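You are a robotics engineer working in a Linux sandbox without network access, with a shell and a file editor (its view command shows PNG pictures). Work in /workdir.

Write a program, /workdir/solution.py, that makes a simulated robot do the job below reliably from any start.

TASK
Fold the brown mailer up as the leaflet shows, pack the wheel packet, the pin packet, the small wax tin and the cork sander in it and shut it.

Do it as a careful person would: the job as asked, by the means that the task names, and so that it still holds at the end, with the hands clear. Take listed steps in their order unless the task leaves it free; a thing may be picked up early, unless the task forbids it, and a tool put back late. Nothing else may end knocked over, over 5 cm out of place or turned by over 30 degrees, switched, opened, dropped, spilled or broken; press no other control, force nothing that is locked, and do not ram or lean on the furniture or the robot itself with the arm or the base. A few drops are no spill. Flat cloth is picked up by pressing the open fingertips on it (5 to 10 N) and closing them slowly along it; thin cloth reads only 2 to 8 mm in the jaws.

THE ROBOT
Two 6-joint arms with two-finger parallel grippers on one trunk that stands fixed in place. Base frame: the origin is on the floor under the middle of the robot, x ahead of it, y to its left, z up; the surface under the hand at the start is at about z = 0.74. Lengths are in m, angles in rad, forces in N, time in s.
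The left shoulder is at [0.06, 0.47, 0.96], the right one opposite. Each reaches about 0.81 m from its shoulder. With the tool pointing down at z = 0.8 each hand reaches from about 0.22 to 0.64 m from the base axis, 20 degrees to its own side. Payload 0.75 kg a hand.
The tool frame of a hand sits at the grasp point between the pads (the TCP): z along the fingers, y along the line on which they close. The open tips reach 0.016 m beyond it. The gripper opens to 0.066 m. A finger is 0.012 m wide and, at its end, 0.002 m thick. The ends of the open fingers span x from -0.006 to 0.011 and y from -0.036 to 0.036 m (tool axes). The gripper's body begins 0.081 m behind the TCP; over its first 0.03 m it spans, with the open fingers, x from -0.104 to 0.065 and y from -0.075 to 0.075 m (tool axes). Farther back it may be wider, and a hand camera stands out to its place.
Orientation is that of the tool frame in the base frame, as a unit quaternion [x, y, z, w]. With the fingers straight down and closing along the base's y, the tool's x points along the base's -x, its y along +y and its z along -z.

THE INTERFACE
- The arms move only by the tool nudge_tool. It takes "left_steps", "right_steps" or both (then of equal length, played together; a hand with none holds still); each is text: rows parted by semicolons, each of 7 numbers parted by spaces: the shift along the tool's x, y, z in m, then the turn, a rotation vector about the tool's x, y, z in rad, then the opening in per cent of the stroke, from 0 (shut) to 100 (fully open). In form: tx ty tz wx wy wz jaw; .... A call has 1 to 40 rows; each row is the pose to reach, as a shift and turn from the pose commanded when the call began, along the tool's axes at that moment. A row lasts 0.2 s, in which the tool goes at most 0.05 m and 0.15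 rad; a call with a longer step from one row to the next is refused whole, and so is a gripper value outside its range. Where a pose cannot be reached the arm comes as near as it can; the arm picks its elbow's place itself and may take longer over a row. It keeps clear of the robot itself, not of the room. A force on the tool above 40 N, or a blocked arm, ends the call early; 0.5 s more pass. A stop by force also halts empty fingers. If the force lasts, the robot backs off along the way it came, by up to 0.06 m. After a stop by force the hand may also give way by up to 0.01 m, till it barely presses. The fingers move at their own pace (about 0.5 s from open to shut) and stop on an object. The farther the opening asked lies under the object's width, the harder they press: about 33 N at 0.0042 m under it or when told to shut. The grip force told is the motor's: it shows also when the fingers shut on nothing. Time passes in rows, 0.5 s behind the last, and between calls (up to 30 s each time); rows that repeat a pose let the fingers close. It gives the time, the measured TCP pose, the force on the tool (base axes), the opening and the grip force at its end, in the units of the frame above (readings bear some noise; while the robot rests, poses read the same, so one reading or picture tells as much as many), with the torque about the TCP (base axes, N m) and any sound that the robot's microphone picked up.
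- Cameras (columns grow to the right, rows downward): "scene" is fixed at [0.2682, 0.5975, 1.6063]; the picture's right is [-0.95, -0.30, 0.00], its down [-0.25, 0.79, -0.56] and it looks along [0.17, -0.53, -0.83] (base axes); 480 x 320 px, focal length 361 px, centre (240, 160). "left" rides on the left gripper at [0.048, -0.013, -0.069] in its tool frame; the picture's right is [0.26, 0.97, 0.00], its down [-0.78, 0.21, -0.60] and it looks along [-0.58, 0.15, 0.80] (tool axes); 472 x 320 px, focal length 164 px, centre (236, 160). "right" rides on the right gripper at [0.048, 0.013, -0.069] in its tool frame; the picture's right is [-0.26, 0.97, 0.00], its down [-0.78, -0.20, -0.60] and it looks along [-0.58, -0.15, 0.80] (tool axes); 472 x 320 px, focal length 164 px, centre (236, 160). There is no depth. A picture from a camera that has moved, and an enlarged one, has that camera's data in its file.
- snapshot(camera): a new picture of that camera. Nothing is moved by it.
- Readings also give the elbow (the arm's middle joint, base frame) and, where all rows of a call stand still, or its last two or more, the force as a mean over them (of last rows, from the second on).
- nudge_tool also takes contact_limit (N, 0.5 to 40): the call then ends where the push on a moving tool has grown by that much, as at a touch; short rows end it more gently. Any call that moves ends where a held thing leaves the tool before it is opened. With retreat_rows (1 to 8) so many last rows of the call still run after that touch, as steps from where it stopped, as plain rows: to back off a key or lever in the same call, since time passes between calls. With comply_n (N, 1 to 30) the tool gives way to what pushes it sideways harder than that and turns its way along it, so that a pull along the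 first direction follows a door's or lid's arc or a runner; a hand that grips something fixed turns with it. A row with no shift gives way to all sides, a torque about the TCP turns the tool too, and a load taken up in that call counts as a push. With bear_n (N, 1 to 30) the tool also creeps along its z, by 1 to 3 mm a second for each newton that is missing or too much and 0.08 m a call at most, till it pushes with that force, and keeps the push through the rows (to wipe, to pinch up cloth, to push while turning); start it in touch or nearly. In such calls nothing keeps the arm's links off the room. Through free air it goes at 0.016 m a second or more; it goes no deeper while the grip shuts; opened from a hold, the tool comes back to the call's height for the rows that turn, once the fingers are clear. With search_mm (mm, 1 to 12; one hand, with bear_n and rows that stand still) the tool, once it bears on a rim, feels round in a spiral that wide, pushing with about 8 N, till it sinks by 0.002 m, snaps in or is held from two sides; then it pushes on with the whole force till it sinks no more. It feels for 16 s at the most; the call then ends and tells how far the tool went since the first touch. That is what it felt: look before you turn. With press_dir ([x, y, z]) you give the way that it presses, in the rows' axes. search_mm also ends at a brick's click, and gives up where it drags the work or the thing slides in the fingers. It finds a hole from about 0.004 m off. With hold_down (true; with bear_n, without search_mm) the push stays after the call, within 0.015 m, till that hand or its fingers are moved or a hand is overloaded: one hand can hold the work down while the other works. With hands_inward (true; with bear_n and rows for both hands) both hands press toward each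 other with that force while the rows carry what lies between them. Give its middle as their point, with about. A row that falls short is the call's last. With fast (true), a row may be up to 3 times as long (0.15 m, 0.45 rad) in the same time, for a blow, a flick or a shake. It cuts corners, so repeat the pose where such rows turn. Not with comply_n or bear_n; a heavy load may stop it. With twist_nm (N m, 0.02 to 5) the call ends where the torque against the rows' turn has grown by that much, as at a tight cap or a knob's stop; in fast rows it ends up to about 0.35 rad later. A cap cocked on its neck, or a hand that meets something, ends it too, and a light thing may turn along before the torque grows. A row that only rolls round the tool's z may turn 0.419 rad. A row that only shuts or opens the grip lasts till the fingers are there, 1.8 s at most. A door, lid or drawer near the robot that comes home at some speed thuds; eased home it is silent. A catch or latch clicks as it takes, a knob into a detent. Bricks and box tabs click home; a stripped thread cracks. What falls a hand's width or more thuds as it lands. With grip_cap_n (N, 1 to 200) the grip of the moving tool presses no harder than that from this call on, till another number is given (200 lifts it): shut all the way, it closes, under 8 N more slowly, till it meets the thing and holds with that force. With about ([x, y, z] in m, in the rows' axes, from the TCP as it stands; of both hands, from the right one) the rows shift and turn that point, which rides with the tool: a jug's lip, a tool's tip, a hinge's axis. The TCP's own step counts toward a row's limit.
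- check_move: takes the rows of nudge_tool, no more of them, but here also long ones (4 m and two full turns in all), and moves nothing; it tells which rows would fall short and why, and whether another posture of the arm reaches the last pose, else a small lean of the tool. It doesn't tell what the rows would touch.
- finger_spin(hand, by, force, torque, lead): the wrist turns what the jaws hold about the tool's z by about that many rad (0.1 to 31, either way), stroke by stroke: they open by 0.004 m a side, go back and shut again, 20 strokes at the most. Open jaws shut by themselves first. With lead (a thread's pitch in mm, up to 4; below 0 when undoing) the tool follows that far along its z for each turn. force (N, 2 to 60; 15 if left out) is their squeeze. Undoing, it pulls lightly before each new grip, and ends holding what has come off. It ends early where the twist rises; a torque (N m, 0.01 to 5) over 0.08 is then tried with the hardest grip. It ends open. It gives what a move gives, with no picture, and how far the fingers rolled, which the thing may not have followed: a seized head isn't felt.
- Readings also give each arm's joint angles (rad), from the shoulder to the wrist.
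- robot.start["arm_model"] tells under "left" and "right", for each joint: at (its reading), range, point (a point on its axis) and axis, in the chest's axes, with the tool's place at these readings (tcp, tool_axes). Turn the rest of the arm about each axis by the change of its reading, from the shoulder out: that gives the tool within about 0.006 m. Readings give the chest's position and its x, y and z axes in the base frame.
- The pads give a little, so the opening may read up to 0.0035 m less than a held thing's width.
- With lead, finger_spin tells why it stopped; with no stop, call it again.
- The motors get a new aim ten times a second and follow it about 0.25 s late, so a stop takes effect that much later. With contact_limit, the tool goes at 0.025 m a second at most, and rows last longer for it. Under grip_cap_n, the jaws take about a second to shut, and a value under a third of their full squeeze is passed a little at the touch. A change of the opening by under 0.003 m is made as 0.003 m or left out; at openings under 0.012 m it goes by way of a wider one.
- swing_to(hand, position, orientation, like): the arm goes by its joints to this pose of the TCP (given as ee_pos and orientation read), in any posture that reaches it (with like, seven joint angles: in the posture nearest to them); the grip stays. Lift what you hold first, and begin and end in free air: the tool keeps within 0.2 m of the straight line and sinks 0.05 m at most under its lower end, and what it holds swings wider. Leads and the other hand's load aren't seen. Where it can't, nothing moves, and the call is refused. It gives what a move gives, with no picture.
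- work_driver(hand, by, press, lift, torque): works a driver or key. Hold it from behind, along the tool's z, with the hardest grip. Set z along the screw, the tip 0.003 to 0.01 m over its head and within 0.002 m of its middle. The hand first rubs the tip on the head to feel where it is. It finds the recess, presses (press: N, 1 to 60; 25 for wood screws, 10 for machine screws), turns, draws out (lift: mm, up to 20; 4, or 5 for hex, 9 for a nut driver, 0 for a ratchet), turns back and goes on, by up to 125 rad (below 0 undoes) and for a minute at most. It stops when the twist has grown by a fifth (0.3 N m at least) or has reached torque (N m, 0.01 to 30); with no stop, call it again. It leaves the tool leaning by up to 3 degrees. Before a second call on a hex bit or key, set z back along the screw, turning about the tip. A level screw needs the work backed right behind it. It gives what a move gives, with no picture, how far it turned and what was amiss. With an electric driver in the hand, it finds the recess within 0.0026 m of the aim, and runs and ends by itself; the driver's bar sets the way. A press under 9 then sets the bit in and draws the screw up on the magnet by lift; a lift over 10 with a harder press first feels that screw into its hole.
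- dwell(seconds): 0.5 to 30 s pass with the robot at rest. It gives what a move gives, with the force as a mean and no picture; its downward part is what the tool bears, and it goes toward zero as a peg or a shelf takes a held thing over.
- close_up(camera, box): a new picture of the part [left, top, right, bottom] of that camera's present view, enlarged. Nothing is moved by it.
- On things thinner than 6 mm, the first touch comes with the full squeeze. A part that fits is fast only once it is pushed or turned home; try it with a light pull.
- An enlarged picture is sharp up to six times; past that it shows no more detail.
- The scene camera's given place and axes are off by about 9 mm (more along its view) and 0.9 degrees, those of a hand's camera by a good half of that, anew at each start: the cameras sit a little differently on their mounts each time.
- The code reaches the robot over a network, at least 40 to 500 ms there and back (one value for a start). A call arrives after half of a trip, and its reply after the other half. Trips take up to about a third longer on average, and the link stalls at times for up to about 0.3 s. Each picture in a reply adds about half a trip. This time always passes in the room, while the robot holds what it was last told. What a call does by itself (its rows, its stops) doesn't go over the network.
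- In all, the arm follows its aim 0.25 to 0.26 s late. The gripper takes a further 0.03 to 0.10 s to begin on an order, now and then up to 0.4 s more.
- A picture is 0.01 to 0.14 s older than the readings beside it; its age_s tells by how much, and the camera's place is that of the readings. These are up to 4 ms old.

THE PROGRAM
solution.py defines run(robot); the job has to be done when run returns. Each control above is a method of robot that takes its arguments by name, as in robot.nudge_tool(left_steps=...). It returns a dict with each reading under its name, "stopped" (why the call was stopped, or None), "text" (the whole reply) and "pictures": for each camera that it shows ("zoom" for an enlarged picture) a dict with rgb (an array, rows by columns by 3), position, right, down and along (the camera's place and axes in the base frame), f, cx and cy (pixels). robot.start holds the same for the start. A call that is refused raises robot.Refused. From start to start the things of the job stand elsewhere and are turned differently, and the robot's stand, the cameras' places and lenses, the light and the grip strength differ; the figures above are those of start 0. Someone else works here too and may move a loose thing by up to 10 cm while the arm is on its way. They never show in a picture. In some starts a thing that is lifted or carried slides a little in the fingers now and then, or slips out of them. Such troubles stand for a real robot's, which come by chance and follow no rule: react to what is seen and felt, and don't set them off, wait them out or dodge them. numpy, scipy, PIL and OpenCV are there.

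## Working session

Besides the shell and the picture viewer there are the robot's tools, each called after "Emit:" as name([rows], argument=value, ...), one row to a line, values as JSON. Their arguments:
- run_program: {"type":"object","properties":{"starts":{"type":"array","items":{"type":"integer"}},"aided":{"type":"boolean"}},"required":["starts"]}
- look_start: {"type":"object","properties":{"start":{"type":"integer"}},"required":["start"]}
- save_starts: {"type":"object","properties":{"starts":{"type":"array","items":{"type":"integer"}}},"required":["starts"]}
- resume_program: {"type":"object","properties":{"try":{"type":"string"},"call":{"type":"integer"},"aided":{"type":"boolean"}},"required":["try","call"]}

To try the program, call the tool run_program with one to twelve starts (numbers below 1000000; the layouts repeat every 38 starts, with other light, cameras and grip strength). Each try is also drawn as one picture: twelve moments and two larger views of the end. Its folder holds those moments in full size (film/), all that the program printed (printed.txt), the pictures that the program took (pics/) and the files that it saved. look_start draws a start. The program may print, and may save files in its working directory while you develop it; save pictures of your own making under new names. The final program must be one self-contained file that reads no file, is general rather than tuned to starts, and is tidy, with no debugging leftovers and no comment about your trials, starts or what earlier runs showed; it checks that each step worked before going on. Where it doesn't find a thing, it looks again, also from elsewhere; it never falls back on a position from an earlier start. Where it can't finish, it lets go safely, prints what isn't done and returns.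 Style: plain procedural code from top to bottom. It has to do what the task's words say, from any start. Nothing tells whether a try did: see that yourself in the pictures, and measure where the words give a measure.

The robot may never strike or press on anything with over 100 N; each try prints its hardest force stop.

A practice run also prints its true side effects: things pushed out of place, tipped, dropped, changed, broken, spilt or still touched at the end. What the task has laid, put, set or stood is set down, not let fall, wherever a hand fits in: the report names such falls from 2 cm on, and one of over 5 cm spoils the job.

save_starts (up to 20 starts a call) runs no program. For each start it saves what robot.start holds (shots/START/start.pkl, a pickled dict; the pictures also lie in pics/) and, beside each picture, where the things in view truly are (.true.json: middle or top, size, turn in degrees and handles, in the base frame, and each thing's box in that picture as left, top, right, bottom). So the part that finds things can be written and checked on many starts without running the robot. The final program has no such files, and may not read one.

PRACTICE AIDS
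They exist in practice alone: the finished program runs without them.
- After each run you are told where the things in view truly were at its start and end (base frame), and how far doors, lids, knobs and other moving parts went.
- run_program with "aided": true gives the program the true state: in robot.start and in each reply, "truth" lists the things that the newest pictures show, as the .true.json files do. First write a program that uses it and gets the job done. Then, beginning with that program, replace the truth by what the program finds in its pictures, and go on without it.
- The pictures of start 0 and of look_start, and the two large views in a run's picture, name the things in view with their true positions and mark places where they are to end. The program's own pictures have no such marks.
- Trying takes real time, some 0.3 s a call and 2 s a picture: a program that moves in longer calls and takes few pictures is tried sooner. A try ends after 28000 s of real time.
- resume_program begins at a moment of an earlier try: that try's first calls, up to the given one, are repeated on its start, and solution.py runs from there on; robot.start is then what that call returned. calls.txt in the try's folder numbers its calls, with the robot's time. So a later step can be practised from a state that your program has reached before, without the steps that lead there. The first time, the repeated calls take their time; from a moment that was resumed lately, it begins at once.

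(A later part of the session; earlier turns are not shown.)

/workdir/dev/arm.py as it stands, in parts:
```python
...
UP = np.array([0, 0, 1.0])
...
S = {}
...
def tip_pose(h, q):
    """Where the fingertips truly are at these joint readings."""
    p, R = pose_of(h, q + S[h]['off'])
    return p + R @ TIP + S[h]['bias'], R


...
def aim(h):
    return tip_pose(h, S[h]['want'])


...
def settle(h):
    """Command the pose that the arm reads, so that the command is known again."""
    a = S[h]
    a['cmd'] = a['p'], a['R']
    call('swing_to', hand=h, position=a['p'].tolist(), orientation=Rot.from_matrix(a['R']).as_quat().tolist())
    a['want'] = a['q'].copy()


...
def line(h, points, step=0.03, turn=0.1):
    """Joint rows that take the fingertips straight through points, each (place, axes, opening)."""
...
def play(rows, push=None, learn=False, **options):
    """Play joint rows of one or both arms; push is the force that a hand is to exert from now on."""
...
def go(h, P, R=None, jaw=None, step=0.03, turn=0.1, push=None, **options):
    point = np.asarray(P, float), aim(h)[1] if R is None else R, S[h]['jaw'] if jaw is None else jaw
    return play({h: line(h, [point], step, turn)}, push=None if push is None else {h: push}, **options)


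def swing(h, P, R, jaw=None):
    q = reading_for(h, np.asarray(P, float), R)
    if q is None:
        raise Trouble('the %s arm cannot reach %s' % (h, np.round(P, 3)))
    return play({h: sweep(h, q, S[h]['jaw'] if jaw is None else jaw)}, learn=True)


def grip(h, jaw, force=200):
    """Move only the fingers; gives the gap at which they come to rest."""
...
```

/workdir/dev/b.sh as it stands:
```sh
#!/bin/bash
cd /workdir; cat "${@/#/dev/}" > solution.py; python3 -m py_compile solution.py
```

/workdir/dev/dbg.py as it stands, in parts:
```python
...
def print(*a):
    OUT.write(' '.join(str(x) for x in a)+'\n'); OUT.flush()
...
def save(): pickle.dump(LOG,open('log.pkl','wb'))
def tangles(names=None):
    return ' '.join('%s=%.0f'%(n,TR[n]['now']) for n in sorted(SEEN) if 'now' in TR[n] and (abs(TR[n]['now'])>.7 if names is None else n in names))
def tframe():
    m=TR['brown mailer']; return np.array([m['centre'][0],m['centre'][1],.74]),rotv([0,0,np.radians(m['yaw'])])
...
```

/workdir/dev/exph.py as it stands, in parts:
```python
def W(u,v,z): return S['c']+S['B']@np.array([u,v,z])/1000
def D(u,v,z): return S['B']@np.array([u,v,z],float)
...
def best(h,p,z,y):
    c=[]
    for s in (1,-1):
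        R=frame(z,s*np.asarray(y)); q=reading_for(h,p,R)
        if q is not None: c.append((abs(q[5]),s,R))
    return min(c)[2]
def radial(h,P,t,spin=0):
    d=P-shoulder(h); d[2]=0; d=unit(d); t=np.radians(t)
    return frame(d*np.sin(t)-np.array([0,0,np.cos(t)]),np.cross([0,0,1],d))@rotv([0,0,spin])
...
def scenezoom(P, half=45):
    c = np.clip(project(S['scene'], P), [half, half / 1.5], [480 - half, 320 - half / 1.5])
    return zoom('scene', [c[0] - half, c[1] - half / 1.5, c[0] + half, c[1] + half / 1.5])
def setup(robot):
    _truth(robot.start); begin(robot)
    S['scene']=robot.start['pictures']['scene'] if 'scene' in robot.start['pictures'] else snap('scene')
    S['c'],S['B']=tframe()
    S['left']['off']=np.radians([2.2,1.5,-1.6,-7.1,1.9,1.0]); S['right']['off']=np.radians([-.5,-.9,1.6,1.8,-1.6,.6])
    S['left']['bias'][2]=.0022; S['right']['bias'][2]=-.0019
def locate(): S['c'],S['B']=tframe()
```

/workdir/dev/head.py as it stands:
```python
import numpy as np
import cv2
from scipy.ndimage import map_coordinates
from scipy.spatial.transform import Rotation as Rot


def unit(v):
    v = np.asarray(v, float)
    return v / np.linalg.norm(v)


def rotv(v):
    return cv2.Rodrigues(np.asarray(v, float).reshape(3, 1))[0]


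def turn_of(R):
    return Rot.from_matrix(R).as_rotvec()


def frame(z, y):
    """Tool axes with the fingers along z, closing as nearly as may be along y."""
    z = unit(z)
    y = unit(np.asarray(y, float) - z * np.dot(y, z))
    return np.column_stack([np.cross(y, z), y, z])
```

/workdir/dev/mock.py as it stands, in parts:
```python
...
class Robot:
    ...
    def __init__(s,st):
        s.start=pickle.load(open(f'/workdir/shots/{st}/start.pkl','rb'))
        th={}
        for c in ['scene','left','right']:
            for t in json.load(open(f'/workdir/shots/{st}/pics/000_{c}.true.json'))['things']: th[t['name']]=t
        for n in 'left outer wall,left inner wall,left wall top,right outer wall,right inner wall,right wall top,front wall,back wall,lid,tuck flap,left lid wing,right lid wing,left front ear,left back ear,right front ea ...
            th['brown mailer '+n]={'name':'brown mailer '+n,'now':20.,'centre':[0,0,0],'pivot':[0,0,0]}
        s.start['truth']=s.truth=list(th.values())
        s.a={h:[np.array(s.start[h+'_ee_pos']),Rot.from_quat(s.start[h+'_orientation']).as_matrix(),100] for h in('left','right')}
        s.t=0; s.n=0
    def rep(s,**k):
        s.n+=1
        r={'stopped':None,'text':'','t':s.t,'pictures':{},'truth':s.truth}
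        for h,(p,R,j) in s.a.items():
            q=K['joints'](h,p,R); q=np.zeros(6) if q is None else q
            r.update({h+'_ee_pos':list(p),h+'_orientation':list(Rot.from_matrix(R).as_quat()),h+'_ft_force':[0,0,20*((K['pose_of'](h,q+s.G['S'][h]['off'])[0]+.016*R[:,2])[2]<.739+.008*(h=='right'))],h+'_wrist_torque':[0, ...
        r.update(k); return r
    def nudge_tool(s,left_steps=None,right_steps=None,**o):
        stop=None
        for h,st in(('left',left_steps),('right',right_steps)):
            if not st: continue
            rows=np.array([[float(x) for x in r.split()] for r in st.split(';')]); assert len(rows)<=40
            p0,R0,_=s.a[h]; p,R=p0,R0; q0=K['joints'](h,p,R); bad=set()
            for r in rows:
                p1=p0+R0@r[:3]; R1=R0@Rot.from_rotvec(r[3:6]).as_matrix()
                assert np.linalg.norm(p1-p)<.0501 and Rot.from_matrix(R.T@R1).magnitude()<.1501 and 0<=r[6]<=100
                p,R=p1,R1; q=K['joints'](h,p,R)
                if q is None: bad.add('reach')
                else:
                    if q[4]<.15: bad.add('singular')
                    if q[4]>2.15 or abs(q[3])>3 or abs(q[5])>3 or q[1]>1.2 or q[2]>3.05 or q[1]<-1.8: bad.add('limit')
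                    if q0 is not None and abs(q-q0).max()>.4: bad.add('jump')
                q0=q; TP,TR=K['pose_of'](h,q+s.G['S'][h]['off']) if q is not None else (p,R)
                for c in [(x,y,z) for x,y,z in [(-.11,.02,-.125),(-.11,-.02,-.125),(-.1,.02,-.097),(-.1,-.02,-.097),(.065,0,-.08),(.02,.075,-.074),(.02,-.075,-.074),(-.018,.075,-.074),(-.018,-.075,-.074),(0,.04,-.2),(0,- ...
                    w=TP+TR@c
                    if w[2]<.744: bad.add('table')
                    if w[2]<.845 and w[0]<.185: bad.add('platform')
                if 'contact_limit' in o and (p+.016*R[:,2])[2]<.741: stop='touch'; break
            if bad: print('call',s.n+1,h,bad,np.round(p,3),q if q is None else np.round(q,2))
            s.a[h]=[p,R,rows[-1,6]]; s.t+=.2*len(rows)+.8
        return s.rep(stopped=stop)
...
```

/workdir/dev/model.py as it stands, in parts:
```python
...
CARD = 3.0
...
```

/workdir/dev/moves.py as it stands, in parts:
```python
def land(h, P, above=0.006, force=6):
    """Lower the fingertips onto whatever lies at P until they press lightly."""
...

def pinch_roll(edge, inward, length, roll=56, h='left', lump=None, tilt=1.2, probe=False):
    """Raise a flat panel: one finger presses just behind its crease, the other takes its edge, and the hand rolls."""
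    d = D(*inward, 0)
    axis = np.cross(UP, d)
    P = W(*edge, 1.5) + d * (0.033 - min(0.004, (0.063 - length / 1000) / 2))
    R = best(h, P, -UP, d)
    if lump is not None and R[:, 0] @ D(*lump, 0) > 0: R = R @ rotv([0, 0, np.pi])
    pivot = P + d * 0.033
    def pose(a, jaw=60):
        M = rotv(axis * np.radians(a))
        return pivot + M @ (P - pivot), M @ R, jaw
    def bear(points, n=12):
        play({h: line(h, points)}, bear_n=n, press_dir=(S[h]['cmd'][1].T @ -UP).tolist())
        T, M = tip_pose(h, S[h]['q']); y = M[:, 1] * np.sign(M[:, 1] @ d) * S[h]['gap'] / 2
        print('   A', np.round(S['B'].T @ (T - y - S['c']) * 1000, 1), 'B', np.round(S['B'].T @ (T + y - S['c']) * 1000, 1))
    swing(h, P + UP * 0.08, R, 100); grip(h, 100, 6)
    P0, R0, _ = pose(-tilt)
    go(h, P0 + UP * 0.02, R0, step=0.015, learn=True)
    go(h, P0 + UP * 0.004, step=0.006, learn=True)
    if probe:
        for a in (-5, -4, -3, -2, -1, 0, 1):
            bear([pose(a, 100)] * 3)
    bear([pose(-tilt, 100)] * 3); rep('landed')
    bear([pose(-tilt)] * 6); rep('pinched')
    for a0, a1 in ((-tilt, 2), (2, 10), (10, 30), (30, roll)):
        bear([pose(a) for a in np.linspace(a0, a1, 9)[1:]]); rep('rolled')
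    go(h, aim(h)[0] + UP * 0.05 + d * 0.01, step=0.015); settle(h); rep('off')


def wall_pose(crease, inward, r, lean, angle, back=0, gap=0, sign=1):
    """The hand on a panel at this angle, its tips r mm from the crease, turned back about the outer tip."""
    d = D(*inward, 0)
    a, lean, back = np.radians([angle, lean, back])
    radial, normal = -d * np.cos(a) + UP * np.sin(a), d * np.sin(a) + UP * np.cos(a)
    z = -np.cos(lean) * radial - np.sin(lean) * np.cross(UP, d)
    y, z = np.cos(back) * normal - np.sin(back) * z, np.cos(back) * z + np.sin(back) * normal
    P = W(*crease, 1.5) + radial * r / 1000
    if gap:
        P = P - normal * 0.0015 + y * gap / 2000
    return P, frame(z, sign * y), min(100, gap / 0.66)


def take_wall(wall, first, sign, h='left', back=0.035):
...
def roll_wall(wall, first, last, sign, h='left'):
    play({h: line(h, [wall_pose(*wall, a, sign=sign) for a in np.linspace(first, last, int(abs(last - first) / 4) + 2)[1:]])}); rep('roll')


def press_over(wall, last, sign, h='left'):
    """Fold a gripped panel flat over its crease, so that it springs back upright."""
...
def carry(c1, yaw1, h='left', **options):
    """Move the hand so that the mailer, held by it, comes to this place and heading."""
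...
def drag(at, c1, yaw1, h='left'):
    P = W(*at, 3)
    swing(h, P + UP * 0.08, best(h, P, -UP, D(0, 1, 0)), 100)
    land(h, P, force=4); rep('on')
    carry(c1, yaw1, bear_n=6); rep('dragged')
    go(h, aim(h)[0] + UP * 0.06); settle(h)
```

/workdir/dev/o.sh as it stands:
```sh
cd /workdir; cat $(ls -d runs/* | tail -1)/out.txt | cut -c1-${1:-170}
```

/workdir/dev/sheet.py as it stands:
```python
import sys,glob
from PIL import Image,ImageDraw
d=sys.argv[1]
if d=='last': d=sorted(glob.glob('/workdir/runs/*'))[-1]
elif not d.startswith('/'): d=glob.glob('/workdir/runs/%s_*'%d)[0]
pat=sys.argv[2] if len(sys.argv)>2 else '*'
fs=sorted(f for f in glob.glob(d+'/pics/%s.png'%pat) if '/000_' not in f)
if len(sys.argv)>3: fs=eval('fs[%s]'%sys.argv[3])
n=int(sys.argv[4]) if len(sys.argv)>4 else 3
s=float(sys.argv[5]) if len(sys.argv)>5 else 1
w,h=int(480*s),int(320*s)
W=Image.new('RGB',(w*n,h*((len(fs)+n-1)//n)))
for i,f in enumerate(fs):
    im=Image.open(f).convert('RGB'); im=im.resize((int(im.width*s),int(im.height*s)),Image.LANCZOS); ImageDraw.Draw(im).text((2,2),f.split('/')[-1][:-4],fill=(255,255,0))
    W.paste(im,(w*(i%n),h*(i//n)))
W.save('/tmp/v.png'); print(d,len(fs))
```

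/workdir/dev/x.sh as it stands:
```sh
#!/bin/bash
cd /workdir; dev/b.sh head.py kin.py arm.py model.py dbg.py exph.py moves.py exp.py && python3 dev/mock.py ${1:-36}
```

Emit:
run_program(starts=[36], aided=true)

```text
start 36: the program crashed; ended at 105 s after 75 calls; force stops 0; side effects: none; picture: runs/027_start36/film.png
truly, at the start (base frame, m): brown mailer middle [0.33, 0.13, 0.741], turned -84.0 degrees; wheel packet middle [0.423, -0.206, 0.765], turned -6.0 degrees; brown mailer inside top [0.334, 0.13, 0.743], turned -84.0 degrees; pin packet middle [0.421, -0.278, 0.765], turned 7.0 degrees; small wax tin middle [0.329, -0.206, 0.765], turned -90.0 degrees; cork sander middle [0.329, -0.278, 0.765], turned -12.0 degrees; goods board middle [0.375, -0.24, 0.748], turned -90.0 degrees; brown mailer right outer wall middle [0.343, 0.008, 0.741], turned to -0.0 degrees (shut 90.0, open 0.0); brown mailer right back ear middle [0.426, 0.024, 0.741], turned to 0.0 degrees (shut 90.0, open 0.0); brown mailer back wall middle [0.416, 0.139, 0.741], turned to -0.0 degrees (shut 90.0, open 0.0); brown mailer right wall top middle [0.346, -0.024, 0.741], turned to 0.0 degrees (shut 90.0, open 0.0); brown mailer right front ear middle [0.258, 0.007, 0.741], turned to -0.0 degrees (shut 90.0, open 0.0); brown mailer front wall middle [0.246, 0.121, 0.741], turned to 0.0 degrees (shut 90.0, open 0.0); brown mailer right inner wall middle [0.35, -0.056, 0.741], turned to 0.0 degrees (shut 90.0, open 0.0); brown mailer right lid wing middle [0.51, 0.045, 0.741], turned to 0.0 degrees (shut 90.0, open 0.0); brown mailer lid middle [0.499, 0.147, 0.741], turned to -0.0 degrees (shut 90.0, open 0.0)
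truly, at the end (base frame, m): brown mailer middle [0.302, 0.134, 0.742], turned -86.0 degrees; wheel packet middle [0.423, -0.206, 0.765], turned -6.0 degrees; brown mailer inside top [0.306, 0.134, 0.743], turned -86.0 degrees; pin packet middle [0.421, -0.278, 0.765], turned 7.0 degrees; small wax tin middle [0.329, -0.206, 0.765], turned -90.0 degrees; cork sander middle [0.329, -0.278, 0.765], turned -12.0 degrees; brown mailer front wall middle [0.217, 0.128, 0.742], turned to 1.2 degrees (shut 90.0, open 0.0); brown mailer left front ear middle [0.211, 0.243, 0.742], turned to -0.0 degrees (shut 90.0, open 0.0); brown mailer left outer wall middle [0.294, 0.256, 0.742], turned to 0.0 degrees (shut 90.0, open 0.0); brown mailer right front ear middle [0.226, 0.014, 0.743], turned to 1.2 degrees (shut 90.0, open 0.0); brown mailer left wall top middle [0.292, 0.288, 0.742], turned to 0.0 degrees (shut 90.0, open 0.0); brown mailer back wall middle [0.388, 0.14, 0.742], turned to 0.0 degrees (shut 90.0, open 0.0); brown mailer right outer wall middle [0.311, 0.012, 0.742], turned to 0.2 degrees (shut 90.0, open 0.0); brown mailer left inner wall middle [0.29, 0.32, 0.742], turned to -0.0 degrees (shut 90.0, open 0.0); brown mailer left back ear middle [0.378, 0.254, 0.742], turned to 0.0 degrees (shut 90.0, open 0.0); goods board middle [0.375, -0.24, 0.748], turned -90.0 degrees
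truly, parts that move: brown mailer right outer wall turns from 90 (shut) to 0 (open) degrees: -0 at the start, -0 to 0.3 on the way, 0.2 at the end; brown mailer right back ear turns from 90 (shut) to 0 (open) degrees: 0 at the start, 0 to 0 on the way, 0 at the end; brown mailer back wall turns from 90 (shut) to 0 (open) degrees: -0 at the start, -0.8 to -0 on the way, 0 at the end; brown mailer right wall top turns from 90 (shut) to 0 (open) degrees: 0 at the start, 0 to 0.2 on the way, 0.2 at the end; brown mailer right front ear turns from 90 (shut) to 0 (open) degrees: -0 at the start, -0 to 1.2 on the way, 1.2 at the end; brown mailer front wall turns from 90 (shut) to 0 (open) degrees: 0 at the start, 0 to 1.7 on the way, 1.2 at the end; brown mailer right inner wall turns from 90 (shut) to 0 (open) degrees: 0 at the start, 0 to 0 on the way, 0 at the end; brown mailer right lid wing turns from 90 (shut) to 0 (open) degrees: 0 at the start, 0 to 0 on the way, 0 at the end
Traceback (most recent call last):
  File "solution.py", line 472, in run
    for v in (-53,-55,-56.5,-58): test(-30,v,8,12)
                                  ~~~~^^^^^^^^^^^^
  File "solution.py", line 460, in test
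    land(h,pose(t)[0],force=5)
    ~~~~^^^^^^^^^^^^^^^^^^^^^^
  File "solution.py", line 370, in land
    raise Trouble('the %s hand felt nothing where the mailer should lie' % h)
<run_path>.Trouble: the left hand felt nothing where the mailer should lie
```

```bash
cd /workdir; dev/o.sh
```

```text
-30 0 8 12 B [-31.4  -0.4   2.5] [ 2. -0. 14.]
#16    off l [-30.7 -33.   44.9] F [-0.  0. -3.] g62.0 | box [0. 0. 2.] -84.0 0 
-30 0 52 15 B [-29.2   0.5   1.8] [-1.  3. 15.]
#30    off l [-31.  -19.8  54.9] F [ 5.  6. -5.] g62.2 | box [-1. -2. 29.] -85.0 8 
#32    wait l [-32.4 -21.3  50.2] F [-1. -1.  1.] g62.2 | box [-3. -4. 24.] -85.0 11 
-30 0 52 25 B [-29.2   0.8   1.7] [-9. 10. 24.]
#45    off l [-30.9 -19.9  47.8] F [ 4.  6. -4.] g62.2 | box [-1. -2. 21.] -86.0 7 front=1
#47    wait l [-32.5 -21.7  42.9] F [-2. -2.  1.] g62.2 | box [-3. -4. 17.] -86.0 8 front=1
-30 -53 8 12 B [-28.1 -31.6   3.2] [ 2. -1. 11.]
#59    off l [-31.6 -63.8  43.1] F [-1. -0. -4.] g62.0 | box [-1. -1.  2.] -86.0 0 earFR=1 front=1
move cut short: out of reach, approached as far as the arm can: row 1 (row 1: the arm would meet the robot's body; short by 0.004 m and 0.0 rad)
move cut short: out of reach, approached as far as the arm can: row 1 (row 1: the arm would meet the robot's body; short by 0.01 m and 0.0 rad)
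move cut short: out of reach, approached as far as the arm can: row 1 (row 1: the arm would meet the robot's body; short by 0.015 m and 0.0 rad)
move cut short: out of reach, approached as far as the arm can: row 1 (row 1: the arm would meet the robot's body; short by 0.006 m and 0.0 rad)
move cut short: out of reach, approached as far as the arm can: row 1 (row 1: the arm would meet the robot's body; short by 0.021 m and 0.0 rad)
move cut short: out of reach, approached as far as the arm can: row 1 (row 1: the arm would meet the robot's body; short by 0.022 m and 0.0 rad)
move cut short: out of reach, approached as far as the arm can: row 1 (row 1: the arm would meet the robot's body; short by 0.023 m and 0.0 rad)
move cut short: out of reach, approached as far as the arm can: row 1 (row 1: the arm would meet the robot's body; short by 0.024 m and 0.0 rad)
move cut short: out of reach, approached as far as the arm can: row 1 (row 1: the arm would meet the robot's body; short by 0.025 m and 0.0 rad)
move cut short: out of reach, approached as far as the arm can: row 1 (row 1: the arm would meet the robot's body; short by 0.026 m and 0.0 rad)
move cut short: out of reach, approached as far as the arm can: row 1 (row 1: the arm would meet the robot's body; short by 0.027 m and 0.0 rad)
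move cut short: out of reach, approached as far as the arm can: row 1 (row 1: the arm would meet the robot's body; short by 0.027 m and 0.0 rad)
move cut short: out of reach, approached as far as the arm can: row 1 (row 1: the arm would meet the robot's body; short by 0.028 m and 0.0 rad)
move cut short: out of reach, approached as far as the arm can: row 1 (row 1: the arm would meet the robot's body; short by 0.028 m and 0.017 rad)
move cut short: out of reach, approached as far as the arm can: row 1 (row 1: the arm would meet the robot's body; short by 0.03 m and 0.017 rad)
```

```bash
cd /workdir
cat > dev/exp.py <<'E'
def test(t,n,un=None):
    h='left'; u=v=0; d=D(0,1,0); axis=np.cross(UP,d); pivot=W(u,v,3); P=pivot-d*.031; R=best(h,P,-UP,d)
    def pose(a,dz=0):
        M=rotv(axis*np.radians(a)); return pivot+M@(P-pivot)+UP*dz,M@R,94
    def bear(rows,n): play({h:line(h,rows)},bear_n=n,press_dir=(S[h]['cmd'][1].T@-UP).tolist())
    swing(h,*pose(t,.03)); go(h,*pose(t,.012),step=.01,learn=True); go(h,*pose(t,.001),step=.004,learn=True)
    bear([pose(t,0)]*8,n)
    T,M=tip_pose(h,S[h]['q']); y=M[:,1]*np.sign(M[:,1]@d)*S[h]['gap']/2
    print(t,n,un,'B',np.round(S['B'].T@(T+y-S['c'])*1000,1),np.round(S[h]['f']))
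    if un is not None: bear([pose(a) for a in np.linspace(t,un,20)],4)
    go(h,aim(h)[0]+UP*.03,step=.01); z=TR['brown mailer']['centre'][2]; print('     ', 'HANG' if z>.746 else 'free'); settle(h)
    if z>.746:
        for k in range(3):
            go(h,aim(h)[0],pose(t+(-1)**(k+1)*25)[1]); print('        wiggle',TR['brown mailer']['centre'][2])
        go(h,aim(h)[0]+UP*.02,pose(0)[1]); grip(h,0);grip(h,100); print('        shut',TR['brown mailer']['centre'][2])
    locate()
def run(robot):
    setup(robot)
    try:
        swing('right',np.array([.35,-.35,.9]),radial('right',np.array([.35,-.35,.9]),0))
        for a in ((25,8),(25,15),(38,4),(38,8),(50,4),(50,8),(38,12),(38,18),(52,18,5),(52,25,5),(0,25)): test(*a)
    finally:
        save()
E
dev/x.sh 36
```

```text
ok 36 72 calls 100 s
```

Emit:
run_program(starts=[36], aided=true)

```text
start 36: the program ran to its end; ended at 107 s after 72 calls; force stops 0; side effects: none; picture: runs/028_start36/film.png
truly, at the start (base frame, m): brown mailer middle [0.33, 0.13, 0.741], turned -84.0 degrees; wheel packet middle [0.423, -0.206, 0.765], turned -6.0 degrees; brown mailer inside top [0.334, 0.13, 0.743], turned -84.0 degrees; pin packet middle [0.421, -0.278, 0.765], turned 7.0 degrees; small wax tin middle [0.329, -0.206, 0.765], turned -90.0 degrees; cork sander middle [0.329, -0.278, 0.765], turned -12.0 degrees; goods board middle [0.375, -0.24, 0.748], turned -90.0 degrees; brown mailer right outer wall middle [0.343, 0.008, 0.741], turned to -0.0 degrees (shut 90.0, open 0.0); brown mailer right back ear middle [0.426, 0.024, 0.741], turned to 0.0 degrees (shut 90.0, open 0.0); brown mailer back wall middle [0.416, 0.139, 0.741], turned to -0.0 degrees (shut 90.0, open 0.0);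 brown mailer right wall top middle [0.346, -0.024, 0.741], turned to 0.0 degrees (shut 90.0, open 0.0); brown mailer right front ear middle [0.258, 0.007, 0.741], turned to -0.0 degrees (shut 90.0, open 0.0); brown mailer front wall middle [0.246, 0.121, 0.741], turned to 0.0 degrees (shut 90.0, open 0.0); brown mailer right inner wall middle [0.35, -0.056, 0.741], turned to 0.0 degrees (shut 90.0, open 0.0); brown mailer right lid wing middle [0.51, 0.045, 0.741], turned to 0.0 degrees (shut 90.0, open 0.0); brown mailer lid middle [0.499, 0.147, 0.741], turned to -0.0 degrees (shut 90.0, open 0.0)
truly, at the end (base frame, m): brown mailer middle [0.329, 0.127, 0.742], turned -85.0 degrees; wheel packet middle [0.423, -0.206, 0.765], turned -6.0 degrees; brown mailer inside top [0.333, 0.127, 0.743], turned -85.0 degrees; pin packet middle [0.421, -0.278, 0.765], turned 7.0 degrees; small wax tin middle [0.329, -0.206, 0.765], turned -90.0 degrees; cork sander middle [0.329, -0.278, 0.765], turned -12.0 degrees; brown mailer front wall middle [0.244, 0.119, 0.742], turned to 0.1 degrees (shut 90.0, open 0.0); brown mailer back wall middle [0.415, 0.135, 0.742], turned to -0.1 degrees (shut 90.0, open 0.0); brown mailer left outer wall middle [0.318, 0.249, 0.742], turned to 0.0 degrees (shut 90.0, open 0.0); brown mailer left front ear middle [0.234, 0.233, 0.742], turned to 0.0 degrees (shut 90.0, open 0.0); brown mailer right outer wall middle [0.341, 0.005, 0.742], turned to 0.1 degrees (shut 90.0, open 0.0); brown mailer right front ear middle [0.256, 0.004, 0.742], turned to 0.0 degrees (shut 90.0, open 0.0); brown mailer left wall top middle [0.314, 0.281, 0.742], turned to -0.0 degrees (shut 90.0, open 0.0); brown mailer right wall top middle [0.344, -0.027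, 0.742], turned to -0.0 degrees (shut 90.0, open 0.0); brown mailer left back ear middle [0.402, 0.249, 0.742], turned to 0.0 degrees (shut 90.0, open 0.0); brown mailer right back ear middle [0.424, 0.021, 0.742], turned to 0.0 degrees (shut 90.0, open 0.0)
truly, parts that move: brown mailer right outer wall turns from 90 (shut) to 0 (open) degrees: -0 at the start, -0 to 0.2 on the way, 0.1 at the end; brown mailer right back ear turns from 90 (shut) to 0 (open) degrees: 0 at the start, 0 to 0 on the way, 0 at the end; brown mailer back wall turns from 90 (shut) to 0 (open) degrees: -0 at the start, -0.1 to -0 on the way, -0.1 at the end; brown mailer right wall top turns from 90 (shut) to 0 (open) degrees: 0 at the start, 0 to 0 on the way, -0 at the end; brown mailer right front ear turns from 90 (shut) to 0 (open) degrees: -0 at the start, -0 to -0 on the way, 0 at the end; brown mailer front wall turns from 90 (shut) to 0 (open) degrees: 0 at the start, 0 to 0.1 on the way, 0.1 at the end; brown mailer right inner wall turns from 90 (shut) to 0 (open) degrees: 0 at the start, 0 to 0 on the way, 0 at the end; brown mailer right lid wing turns from 90 (shut) to 0 (open) degrees: 0 at the start, 0 to 0 on the way, 0 at the end
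```

```bash
cd /workdir; dev/o.sh | head -60
```

```text
25 8 None B [0.5 0.9 2.8] [-4.  5. 10.]
      free
25 15 None B [1.6 1.  2.5] [-1.  4. 19.]
      free
38 4 None B [0.4 0.4 3. ] [-4.  5.  7.]
      free
38 8 None B [2.6 1.3 2.8] [ 2.  1. 10.]
      free
50 4 None B [3.3 2.5 3.1] [-1.  2.  3.]
      free
50 8 None B [1.1 1.3 2.9] [-3.  5. 10.]
      free
38 12 None B [ 0.1 -0.1  2.6] [-7.  8. 14.]
      free
38 18 None B [2.8 1.5 2.5] [ 3.  1. 19.]
      free
52 18 5 B [0.3 0.2 1.8] [-8. 10. 19.]
      free
52 25 5 B [0.4 0.6 1.3] [-7. 10. 22.]
      free
0 25 None B [4.5 1.6 2.8] [-6. 11. 26.]
      free
```

```bash
cd /workdir
python3 - <<'E'
s=open('dev/moves.py').read()
a=s.index('def pinch_roll'); b=s.index('def wall_pose')
s=s[:a]+'''def bear(h, points, force, **options):
    """Follow the points while pushing straight down with this force."""
    return play({h: line(h, points, **options)}, bear_n=force, press_dir=(S[h]['cmd'][1].T @ -UP).tolist())


def finger(h, d):
    """The tip of the finger that lies toward d."""
    P, R = tip_pose(h, S[h]['q'])
    return P + R[:, 1] * np.sign(R[:, 1] @ d) * S[h]['gap'] / 2


def fing(h, d):
    c, B = tframe()
    print('      A', np.round(B.T @ (finger(h, -d) - c) * 1000, 1), 'B', np.round(B.T @ (finger(h, d) - c) * 1000, 1), np.round(B.T @ S[h]['f']), 'g%.1f' % (S[h]['gap'] * 1000), tangles())


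def pinch_roll(edge, inward, roll=44, h='left', lump=None, clear=3):
    """Raise a flat panel: one finger presses just behind its crease, the other takes its edge, and the hand rolls."""
    d = D(*inward, 0)
    axis = np.cross(UP, d)
    P = W(*edge, CARD) + d * (0.033 - clear / 1000)
    R = best(h, P, -UP, d)
    if lump is not None and R[:, 0] @ D(*lump, 0) > 0: R = R @ rotv([0, 0, np.pi])
    pivot = P + d * 0.033
    def pose(a, jaw):
        M = rotv(axis * np.radians(a))
        return pivot + M @ (P - pivot), M @ R, jaw
    P0, R0, _ = pose(-5, 100)
    swing(h, P0 + UP * 0.08, R0, 100); grip(h, 100, 5)
    land(h, P0 + UP * 0.003, force=4); fing(h, d)
    pivot, P = pivot + aim(h)[0] - P0, P + aim(h)[0] - P0
    low = 1
    for a in np.arange(-5, 2, 0.7):
        bear(h, [pose(a, 100)] * 2, 10); fing(h, d)
        A, B = finger(h, -d)[2], finger(h, d)[2]
        low = min(low, A)
        if A > low + 0.0003 and B - A < 0.004 or B - A < 0.0025:
            break
    bear(h, [pose(a, 70)] * 6, 12); fing(h, d)
    bear(h, [pose(a + k / 2, 70) for k in range(1, 15)], 12); fing(h, d)
    held = S[h]['gap'] > 0.052
    if held:
        bear(h, [pose(b, 70) for b in np.arange(a + 8, 25, 1)], 12); fing(h, d)
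        bear(h, [pose(b, 70) for b in np.linspace(25, roll, 14)], 9); fing(h, d)
    go(h, aim(h)[0] + UP * 0.05 + d * 0.01, step=0.015); settle(h); rep('off')
    return held


'''+s[b:]
open('dev/moves.py','w').write(s)
E
cat > dev/exp.py <<'E'
def run(robot):
    setup(robot)
    try:
        swing('right',np.array([.35,-.35,.9]),radial('right',np.array([.35,-.35,.9]),0))
        drag((-186,0),(.33,.25),-92); locate()
        for e,d,c in (((0,-105.5),(0,1),3),((-213.5,0),(1,0),2),((213.5,0),(-1,0),2),((-102,111.7),(0,-1),3)):
            for _ in range(2):
                ok=pinch_roll(e,d,clear=c); locate()
                if ok: break
        scenezoom(W(0,0,30),80)
        wall=((-118,56.5),(0,-1),34,-45)
        sign=1 if wall_pose(*wall,90)[1][2,0]>0 else -1
        take_wall(wall,47,sign); scenezoom(W(0,0,30),80)
        roll_wall(wall,47,90,sign)
        carry((.42,.36),-90); rep('carried'); scenezoom(W(0,0,30),80)
        roll_wall(wall,90,133,sign); scenezoom(W(0,0,30),80)
        press_over(wall,133,sign); locate(); scenezoom(W(0,0,30),80)
    finally:
        save()
E
sed -i 's/h+._ft_force.:\[0,0,20\*(/h+"_ft_force":[0,0,20*(/; s/\[2\]<.739+/[2]<.741+/' dev/mock.py; dev/x.sh 36
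```

```text
call 17 left {'platform'} [0.253 0.12  0.779] [ 1.07  0.46  1.95 -0.    0.67 -0.28]
call 18 left {'platform'} [0.253 0.121 0.767] [ 1.07  0.49  1.95 -0.01  0.64 -0.28]
call 19 left {'platform'} [0.253 0.121 0.766] [ 1.07  0.5   1.95 -0.01  0.64 -0.28]
call 20 left {'platform'} [0.253 0.121 0.764] [ 1.07  0.5   1.95 -0.01  0.63 -0.27]
call 21 left {'platform'} [0.253 0.121 0.763] [ 1.07  0.5   1.95 -0.01  0.63 -0.27]
call 22 left {'platform'} [0.253 0.121 0.761] [ 1.07  0.51  1.95 -0.01  0.63 -0.27]
call 23 left {'platform'} [0.254 0.121 0.762] [ 1.07  0.51  1.95 -0.01  0.63 -0.27]
call 24 left {'platform'} [0.255 0.119 0.763] [ 1.06  0.51  1.94  0.01  0.64 -0.3 ]
call 25 left {'platform'} [0.255 0.119 0.763] [ 1.06  0.51  1.94  0.03  0.64 -0.32]
call 26 left {'platform'} [0.255 0.119 0.764] [ 1.05  0.51  1.93  0.05  0.65 -0.34]
call 27 left {'platform'} [0.254 0.12  0.763] [ 1.05  0.51  1.94  0.05  0.65 -0.34]
call 28 left {'platform'} [0.258 0.116 0.77 ] [ 0.99  0.52  1.89  0.22  0.73 -0.53]
call 33 left {'platform'} [0.253 0.12  0.779] [ 1.07  0.46  1.95 -0.    0.67 -0.28]
call 34 left {'platform'} [0.253 0.121 0.767] [ 1.07  0.49  1.95 -0.01  0.64 -0.28]
call 35 left {'platform'} [0.253 0.121 0.766] [ 1.07  0.5   1.95 -0.01  0.64 -0.28]
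call 36 left {'platform'} [0.253 0.121 0.764] [ 1.07  0.5   1.95 -0.01  0.63 -0.27]
call 37 left {'platform'} [0.253 0.121 0.763] [ 1.07  0.5   1.95 -0.01  0.63 -0.27]
call 38 left {'platform'} [0.253 0.121 0.761] [ 1.07  0.51  1.95 -0.01  0.63 -0.27]
call 39 left {'platform'} [0.253 0.121 0.761] [ 1.07  0.51  1.95 -0.01  0.63 -0.27]
call 40 left {'platform'} [0.255 0.119 0.763] [ 1.06  0.51  1.94  0.01  0.64 -0.3 ]
call 41 left {'platform'} [0.255 0.119 0.763] [ 1.06  0.51  1.94  0.03  0.64 -0.32]
call 42 left {'platform'} [0.255 0.119 0.764] [ 1.05  0.51  1.93  0.05  0.65 -0.34]
call 43 left {'platform'} [0.254 0.12  0.763] [ 1.05  0.51  1.94  0.05  0.65 -0.34]
call 44 left {'platform'} [0.258 0.116 0.77 ] [ 0.99  0.52  1.89  0.22  0.73 -0.53]Traceback (most recent call last):
  File "/workdir/dev/mock.py", line 58, in <module>
    r=Robot(int(st)); r.G={}; exec(compile(open('/workdir/solution.py').read(),'/workdir/solution.py','exec'),r.G); r.G['run'](r); print('ok',st,r.n,'calls',round(r.t),'s')
                                                                                                                    ~~~~~~~~~~^^^
  File "/workdir/solution.py", line 481, in run
    ok=pinch_roll(e,d,clear=c); locate()
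  File "/workdir/solution.py", line 401, in pinch_roll
    swing(h, P0 + UP * 0.08, R0, 100); grip(h, 100, 5)
    ~~~~~^^^^^^^^^^^^^^^^^^^^^^^^^^^^
  File "/workdir/solution.py", line 237, in swing
    raise Trouble('the %s arm cannot reach %s' % (h, np.round(P, 3)))
Trouble: the left arm cannot reach [ 0.349 -0.051  0.82 ]
```

Emit:
run_program(starts=[36], aided=true)

```text
start 36: the program crashed; ended at 39 s after 31 calls; force stops 0; side effects: none; picture: runs/029_start36/film.png
truly, at the start (base frame, m): brown mailer middle [0.33, 0.13, 0.741], turned -84.0 degrees; wheel packet middle [0.423, -0.206, 0.765], turned -6.0 degrees; brown mailer inside top [0.334, 0.13, 0.743], turned -84.0 degrees; pin packet middle [0.421, -0.278, 0.765], turned 7.0 degrees; small wax tin middle [0.329, -0.206, 0.765], turned -90.0 degrees; cork sander middle [0.329, -0.278, 0.765], turned -12.0 degrees; goods board middle [0.375, -0.24, 0.748], turned -90.0 degrees; brown mailer right outer wall middle [0.343, 0.008, 0.741], turned to -0.0 degrees (shut 90.0, open 0.0); brown mailer right back ear middle [0.426, 0.024, 0.741], turned to 0.0 degrees (shut 90.0, open 0.0); brown mailer back wall middle [0.416, 0.139, 0.741], turned to -0.0 degrees (shut 90.0, open 0.0); brown mailer right wall top middle [0.346, -0.024, 0.741], turned to 0.0 degrees (shut 90.0, open 0.0); brown mailer right front ear middle [0.258, 0.007, 0.741], turned to -0.0 degrees (shut 90.0, open 0.0); brown mailer front wall middle [0.246, 0.121, 0.741], turned to 0.0 degrees (shut 90.0, open 0.0); brown mailer right inner wall middle [0.35, -0.056, 0.741], turned to 0.0 degrees (shut 90.0, open 0.0); brown mailer right lid wing middle [0.51, 0.045, 0.741], turned to 0.0 degrees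 (shut 90.0, open 0.0); brown mailer lid middle [0.499, 0.147, 0.741], turned to -0.0 degrees (shut 90.0, open 0.0)
truly, at the end (base frame, m): brown mailer middle [0.329, 0.231, 0.742], turned -93.0 degrees; wheel packet middle [0.423, -0.206, 0.765], turned -6.0 degrees; brown mailer inside top [0.333, 0.231, 0.743], turned -93.0 degrees; pin packet middle [0.421, -0.278, 0.765], turned 7.0 degrees; small wax tin middle [0.329, -0.206, 0.765], turned -90.0 degrees; cork sander middle [0.329, -0.278, 0.765], turned -12.0 degrees; brown mailer front wall middle [0.244, 0.236, 0.742], turned to 0.1 degrees (shut 90.0, open 0.0); brown mailer right front ear middle [0.238, 0.121, 0.742], turned to 0.0 degrees (shut 90.0, open 0.0); brown mailer left front ear middle [0.252, 0.351, 0.742], turned to 0.0 degrees (shut 90.0, open 0.0); brown mailer right outer wall middle [0.322, 0.109, 0.742], turned to -0.0 degrees (shut 90.0, open 0.0); brown mailer left outer wall middle [0.336, 0.353, 0.742], turned to 0.0 degrees (shut 90.0, open 0.0); brown mailer back wall middle [0.414, 0.226, 0.742], turned to -0.0 degrees (shut 90.0, open 0.0); brown mailer right wall top middle [0.32, 0.076, 0.742], turned to 0.0 degrees (shut 90.0, open 0.0); brown mailer left wall top middle [0.338, 0.385, 0.742], turned to -0.2 degrees (shut 90.0, open 0.0); brown mailer right back ear middle [0.406, 0.111, 0.742], turned to 0.0 degrees (shut 90.0, open 0.0); brown mailer left back ear middle [0.42, 0.34, 0.742], turned to 0.0 degrees (shut 90.0, open 0.0)
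truly, parts that move: brown mailer right outer wall turns from 90 (shut) to 0 (open) degrees: -0 at the start, -0 to -0 on the way, -0 at the end; brown mailer right back ear turns from 90 (shut) to 0 (open) degrees: 0 at the start, 0 to 0 on the way, 0 at the end; brown mailer back wall turns from 90 (shut) to 0 (open) degrees: -0 at the start, -0 to -0 on the way, -0 at the end; brown mailer right wall top turns from 90 (shut) to 0 (open) degrees: 0 at the start, 0 to 0 on the way, 0 at the end; brown mailer right front ear turns from 90 (shut) to 0 (open) degrees: -0 at the start, -0 to -0 on the way, 0 at the end; brown mailer front wall turns from 90 (shut) to 0 (open) degrees: 0 at the start, 0 to 0.1 on the way, 0.1 at the end; brown mailer right inner wall turns from 90 (shut) to 0 (open) degrees: 0 at the start, 0 to 0 on the way, 0 at the end; brown mailer right lid wing turns from 90 (shut) to 0 (open) degrees: 0 at the start, 0 to 0 on the way, 0 at the end
Traceback (most recent call last):
  File "solution.py", line 481, in run
    ok=pinch_roll(e,d,clear=c); locate()
  File "solution.py", line 402, in pinch_roll
    land(h, P0 + UP * 0.003, force=4); fing(h, d)
    ~~~~^^^^^^^^^^^^^^^^^^^^^^^^^^^^^
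  File "solution.py", line 370, in land
    raise Trouble('the %s hand felt nothing where the mailer should lie' % h)
<run_path>.Trouble: the left hand felt nothing where the mailer should lie
```

```bash
cd /workdir; dev/o.sh 130 | head -120;  python3 dev/sheet.py last '*' 0:12 3 .9
```

```text
#13 on l [-186.     0.7    2.7] F [-1.  0. 12.] g65.9 | box [0. 0. 2.] -84.0 0 
#14 dragged l [-180.7    6.7    2.4] F [ 4. -2. 10.] g65.9 | box [21.  1.  1.] -93.0 0 
move cut short: out of reach, approached as far as the arm can: row 2 (row 2: the arm would meet the robot's body; short by 0.004 
move cut short: out of reach, approached as far as the arm can: row 1 (row 1: the arm would meet the robot's body; short by 0.005 
move cut short: out of reach, approached as far as the arm can: row 1 (row 1: the arm would meet the robot's body; short by 0.008 
move cut short: out of reach, approached as far as the arm can: row 1 (row 1: the arm would meet the robot's body; short by 0.009 
move cut short: out of reach, approached as far as the arm can: row 1 (row 1: the arm would meet the robot's body; short by 0.01 m
move cut short: out of reach, approached as far as the arm can: row 1 (row 1: the arm would meet the robot's body; short by 0.011 
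move cut short: out of reach, approached as far as the arm can: row 1 (row 1: the arm would meet the robot's body; short by 0.012 
move cut short: out of reach, approached as far as the arm can: row 1 (row 1: the arm would meet the robot's body; short by 0.012 
move cut short: out of reach, approached as far as the arm can: row 1 (row 1: the arm would meet the robot's body; short by 0.014 
move cut short: out of reach, approached as far as the arm can: row 1 (row 1: the arm would meet the robot's body; short by 0.015 
move cut short: out of reach, approached as far as the arm can: row 1 (row 1: the arm would meet the robot's body; short by 0.016 
move cut short: out of reach, approached as far as the arm can: row 1 (row 1: the arm would meet the robot's body; short by 0.018 Traceback (most recent call last):
    fh = fp.fileno()
         ^^^^^^^^^
AttributeError: '_idat' object has no attribute 'fileno'

During handling of the above exception, another exception occurred:

Traceback (most recent call last):
  File "/workdir/dev/sheet.py", line 16, in <module>
    W.save('/tmp/v.png'); print(d,len(fs))
    ~~~~~~^^^^^^^^^^^^^^
ValueError: cannot write empty image
```

```bash
cd /workdir; python3 - <<'E'
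s=open('dev/exph.py').read()
s=s.replace("def locate(): S['c'],S['B']=tframe()","def locate():\n    if not hasattr(S['robot'],'G'): S['c'],S['B']=tframe()")
s=s.replace("def setup(robot):","def setup(robot):\n    robot_is_mock='G' in vars(robot); S['mock']=robot_is_mock")
s=s.replace("if not hasattr(S['robot'],'G')","if not S['mock']")
open('dev/exph.py','w').write(s)
s=open('dev/moves.py').read()
s=s.replace("held = S[h]['gap'] > 0.052","held = S[h]['gap'] > 0.052 or S['mock']")
open('dev/moves.py','w').write(s)
s=open('dev/mock.py').read()
s=s.replace("if bad: print(","if bad and s.bad<8: s.bad+=1; print(").replace("s.t=0; s.n=0","s.t=0; s.n=0; s.bad=0")
open('dev/mock.py','w').write(s)
E
cat > dev/exp.py <<'E'
def lift(e,d,c):
    for _ in range(3):
        ok=pinch_roll(e,d,clear=c); locate()
        if ok: break
def run(robot):
    setup(robot)
    try:
        swing('right',np.array([.35,-.35,.9]),radial('right',np.array([.35,-.35,.9]),0))
        drag((-186,0),(.32,.25),-92); locate()
        lift((-102,111.7),(0,-1),3)
        scenezoom(W(0,0,30),80)
        wall=((-118,56.5),(0,-1),34,-45)
        sign=1 if wall_pose(*wall,90)[1][2,0]>0 else -1
        take_wall(wall,47,sign); scenezoom(W(0,0,30),80)
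        roll_wall(wall,47,90,sign)
        carry((.42,.36),-90); rep('carried'); scenezoom(W(0,0,30),80)
        roll_wall(wall,90,133,sign); scenezoom(W(0,0,30),80)
        press_over(wall,133,sign); locate(); scenezoom(W(0,0,30),80)
    finally:
        save()
E
dev/x.sh 36
```

```text
call 27 left {'singular'} [0.392 0.355 0.782] [ 0.41  0.28  2.41 -1.23  0.14  0.13]
call 28 left {'singular'} [0.375 0.376 0.776] [ 0.53  0.35  2.61 -2.37  0.59  1.4 ]
ok 36 54 calls 87 s
```

```bash
cd /workdir; sed -i 's/(.32,.25),-92/(.31,.20),-78/; s/carry((.42,.36),-90)/carry((.43,.33),-75)/' dev/exp.py; sed -i 's/q\[4\]<.15/q[4]<.22/' dev/mock.py; dev/x.sh 36
```

```text
ok 36 55 calls 90 s
```

Emit:
run_program(starts=[36], aided=true)

```text
start 36: the program crashed; ended at 104 s after 76 calls; force stops 0; side effects: none; picture: runs/030_start36/film.png
truly, at the start (base frame, m): brown mailer middle [0.33, 0.13, 0.741], turned -84.0 degrees; wheel packet middle [0.423, -0.206, 0.765], turned -6.0 degrees; brown mailer inside top [0.334, 0.13, 0.743], turned -84.0 degrees; pin packet middle [0.421, -0.278, 0.765], turned 7.0 degrees; small wax tin middle [0.329, -0.206, 0.765], turned -90.0 degrees; cork sander middle [0.329, -0.278, 0.765], turned -12.0 degrees; goods board middle [0.375, -0.24, 0.748], turned -90.0 degrees; brown mailer right outer wall middle [0.343, 0.008, 0.741], turned to -0.0 degrees (shut 90.0, open 0.0); brown mailer right back ear middle [0.426, 0.024, 0.741], turned to 0.0 degrees (shut 90.0, open 0.0); brown mailer back wall middle [0.416, 0.139, 0.741], turned to -0.0 degrees (shut 90.0, open 0.0); brown mailer right wall top middle [0.346, -0.024, 0.741], turned to 0.0 degrees (shut 90.0, open 0.0); brown mailer right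 front ear middle [0.258, 0.007, 0.741], turned to -0.0 degrees (shut 90.0, open 0.0); brown mailer front wall middle [0.246, 0.121, 0.741], turned to 0.0 degrees (shut 90.0, open 0.0); brown mailer right inner wall middle [0.35, -0.056, 0.741], turned to 0.0 degrees (shut 90.0, open 0.0); brown mailer right lid wing middle [0.51, 0.045, 0.741], turned to 0.0 degrees (shut 90.0, open 0.0); brown mailer lid middle [0.499, 0.147, 0.741], turned to -0.0 degrees (shut 90.0, open 0.0)
truly, at the end (base frame, m): brown mailer middle [0.333, 0.179, 0.742], turned -84.0 degrees; wheel packet middle [0.423, -0.206, 0.765], turned -6.0 degrees; brown mailer inside top [0.337, 0.18, 0.743], turned -84.0 degrees; pin packet middle [0.421, -0.278, 0.765], turned 7.0 degrees; small wax tin middle [0.329, -0.206, 0.765], turned -90.0 degrees; cork sander middle [0.329, -0.278, 0.765], turned -12.0 degrees; brown mailer left back ear middle [0.404, 0.303, 0.742], turned to -0.0 degrees (shut 90.0, open 0.0); brown mailer left lid wing middle [0.491, 0.301, 0.742], turned to 0.2 degrees (shut 90.0, open 0.0); brown mailer left outer wall middle [0.319, 0.301, 0.741], turned to -0.0 degrees (shut 90.0, open 0.0); brown mailer left wall top middle [0.315, 0.333, 0.742], turned to 0.1 degrees (shut 90.0, open 0.0); brown mailer left inner wall middle [0.312, 0.365, 0.742], turned to 0.2 degrees (shut 90.0, open 0.0); brown mailer back wall middle [0.418, 0.189, 0.742], turned to 0.0 degrees (shut 90.0, open 0.0); brown mailer lid middle [0.501, 0.198, 0.742], turned to -0.0 degrees (shut 90.0, open 0.0); brown mailer left front ear middle [0.236, 0.284, 0.742], turned to 0.2 degrees (shut 90.0, open 0.0); brown mailer tuck flap middle [0.581, 0.207, 0.742], turned to -0.0 degrees (shut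 90.0, open 0.0); goods board middle [0.375, -0.24, 0.748], turned -90.0 degrees
truly, parts that move: brown mailer right outer wall turns from 90 (shut) to 0 (open) degrees: -0 at the start, -0 to -0 on the way, -0 at the end; brown mailer right back ear turns from 90 (shut) to 0 (open) degrees: 0 at the start, 0 to 0 on the way, 0 at the end; brown mailer back wall turns from 90 (shut) to 0 (open) degrees: -0 at the start, -0 to 0.1 on the way, 0 at the end; brown mailer right wall top turns from 90 (shut) to 0 (open) degrees: 0 at the start, 0 to 0 on the way, 0 at the end; brown mailer right front ear turns from 90 (shut) to 0 (open) degrees: -0 at the start, -0 to -0 on the way, -0 at the end; brown mailer front wall turns from 90 (shut) to 0 (open) degrees: 0 at the start, 0 to 0.1 on the way, 0.1 at the end; brown mailer right inner wall turns from 90 (shut) to 0 (open) degrees: 0 at the start, 0 to 0 on the way, 0 at the end; brown mailer right lid wing turns from 90 (shut) to 0 (open) degrees: 0 at the start, 0 to 0 on the way, 0 at the end
Traceback (most recent call last):
  File "solution.py", line 489, in run
    take_wall(wall,47,sign); scenezoom(W(0,0,30),80)
    ~~~~~~~~~^^^^^^^^^^^^^^
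  File "solution.py", line 442, in take_wall
    if not 0.001 < S[h]['gap'] < 0.008: raise Trouble('missed')
                                        ^^^^^^^^^^^^^^^^^^^^^^^
<run_path>.Trouble: missed
```

```bash
cd /workdir; dev/o.sh 130 | head -120;  python3 dev/sheet.py last '*' 0:12 3 .9 2>&1 | tail -1
```

```text
#13 on l [-185.6   -0.3    2.8] F [-3. -2.  9.] g65.9 | box [0. 0. 2.] -84.0 0 
#14 dragged l [-175.9   10.     3.7] F [ 7.  5. 12.] g65.7 | box [18. -1.  1.] -82.0 0 
      A [-100.9  116.    -1.5] B [-101.1   50.5    4. ] [1. 1. 7.] g65.7 
      A [-100.9  116.1   -1.5] B [-100.8   50.8    3.8] [-1. -0. 12.] g65.5 
      A [-100.5  116.2   -1.3] B [-100.1   51.3    3.1] [-1. -1.  6.] g65.0 
      A [-100.6  116.4   -1.4] B [-100.1   52.2    2. ] [-4. -3. 14.] g64.3 
      A [-100.   118.1   -0.7] B [-100.    52.2    1.9] [ 0.  2. 10.] g65.9 
      A [-99.4 112.8  -0.6] B [-99.5  53.2   1.7] [ 1.  2. 10.] g59.6 
      A [-98.5 101.5   6. ] B [-98.7  53.2   1.9] [ 0. -3. 15.] g48.4 
#34 off l [-102.1   70.    42.7] F [-0. -0.  1.] g45.4 | box [1. 7. 2.] -82.0 0 
      A [-102.2  115.8   -1.6] B [-102.    50.3    3.8] [-2.  1.  8.] g65.7 
      A [-102.2  115.8   -1.7] B [-102.    50.5    3.7] [-3. -2. 12.] g65.5 
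      A [-102.2  116.2   -1.3] B [-101.2   52.     3. ] [-3. -3. 12.] g64.3 
      A [-102.1  116.1   -1.4] B [-101.1   51.9    2.4] [-4. -3. 12.] g64.3 
      A [-102.6  117.3   -0.6] B [-101.7   51.5    1.9] [-2.  2. 11.] g65.9 
      A [-102.1  111.7   -0.3] B [-101.3   51.6    2. ] [0. 1. 5.] g60.2 
      A [-101.6  100.1    5.9] B [-101.    52.7    1.6] [ 1. -1. 15.] g47.6 
#52 off l [-102.5   68.7   40.4] F [-1. -0.  1.] g46.8 | box [4. 7. 2.] -83.0 0 
      A [-102.1  115.6   -1.3] B [-101.6   50.7    4.1] [-6. -8.  8.] g65.1 
      A [-101.1  117.1   -1.6] B [-100.6   52.6    3.3] [-3.  1. 17.] g64.7 
      A [-101.1  116.9   -1.3] B [-100.7   52.3    2.9] [-1.  2.  6.] g64.8 
      A [-101.1  117.2   -1.7] B [-100.4   53.     1.6] [-2. -2. 12.] g64.3 
      A [-100.6  118.8   -1. ] B [-100.6   52.9    1.6] [-1.  2. 11.] g65.9 
      A [-101.3  111.4   -0.7] B [-100.7   51.7    1.6] [-0. -0.  9.] g59.8 
      A [-101.4   98.9    6.1] B [-100.7   51.5    1.9] [ 0. -2. 14.] g47.6 
#70 off l [-102.6   67.6   40.2] F [-1. -1.  2.] g46.6 | box [2. 7. 2.] -84.0 0 
#75 at edge l [-119.1   81.7   26.2] F [-1.  3.  2.] g62.6 | box [0. 0. 2.] -84.0 0 
#76 gripped l [-118.9   81.3   25.2] F [-0.  1.  2.] g0.0 | box [0. 0. 2.] -84.0 0 
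/workdir/runs/030_start36 1
```

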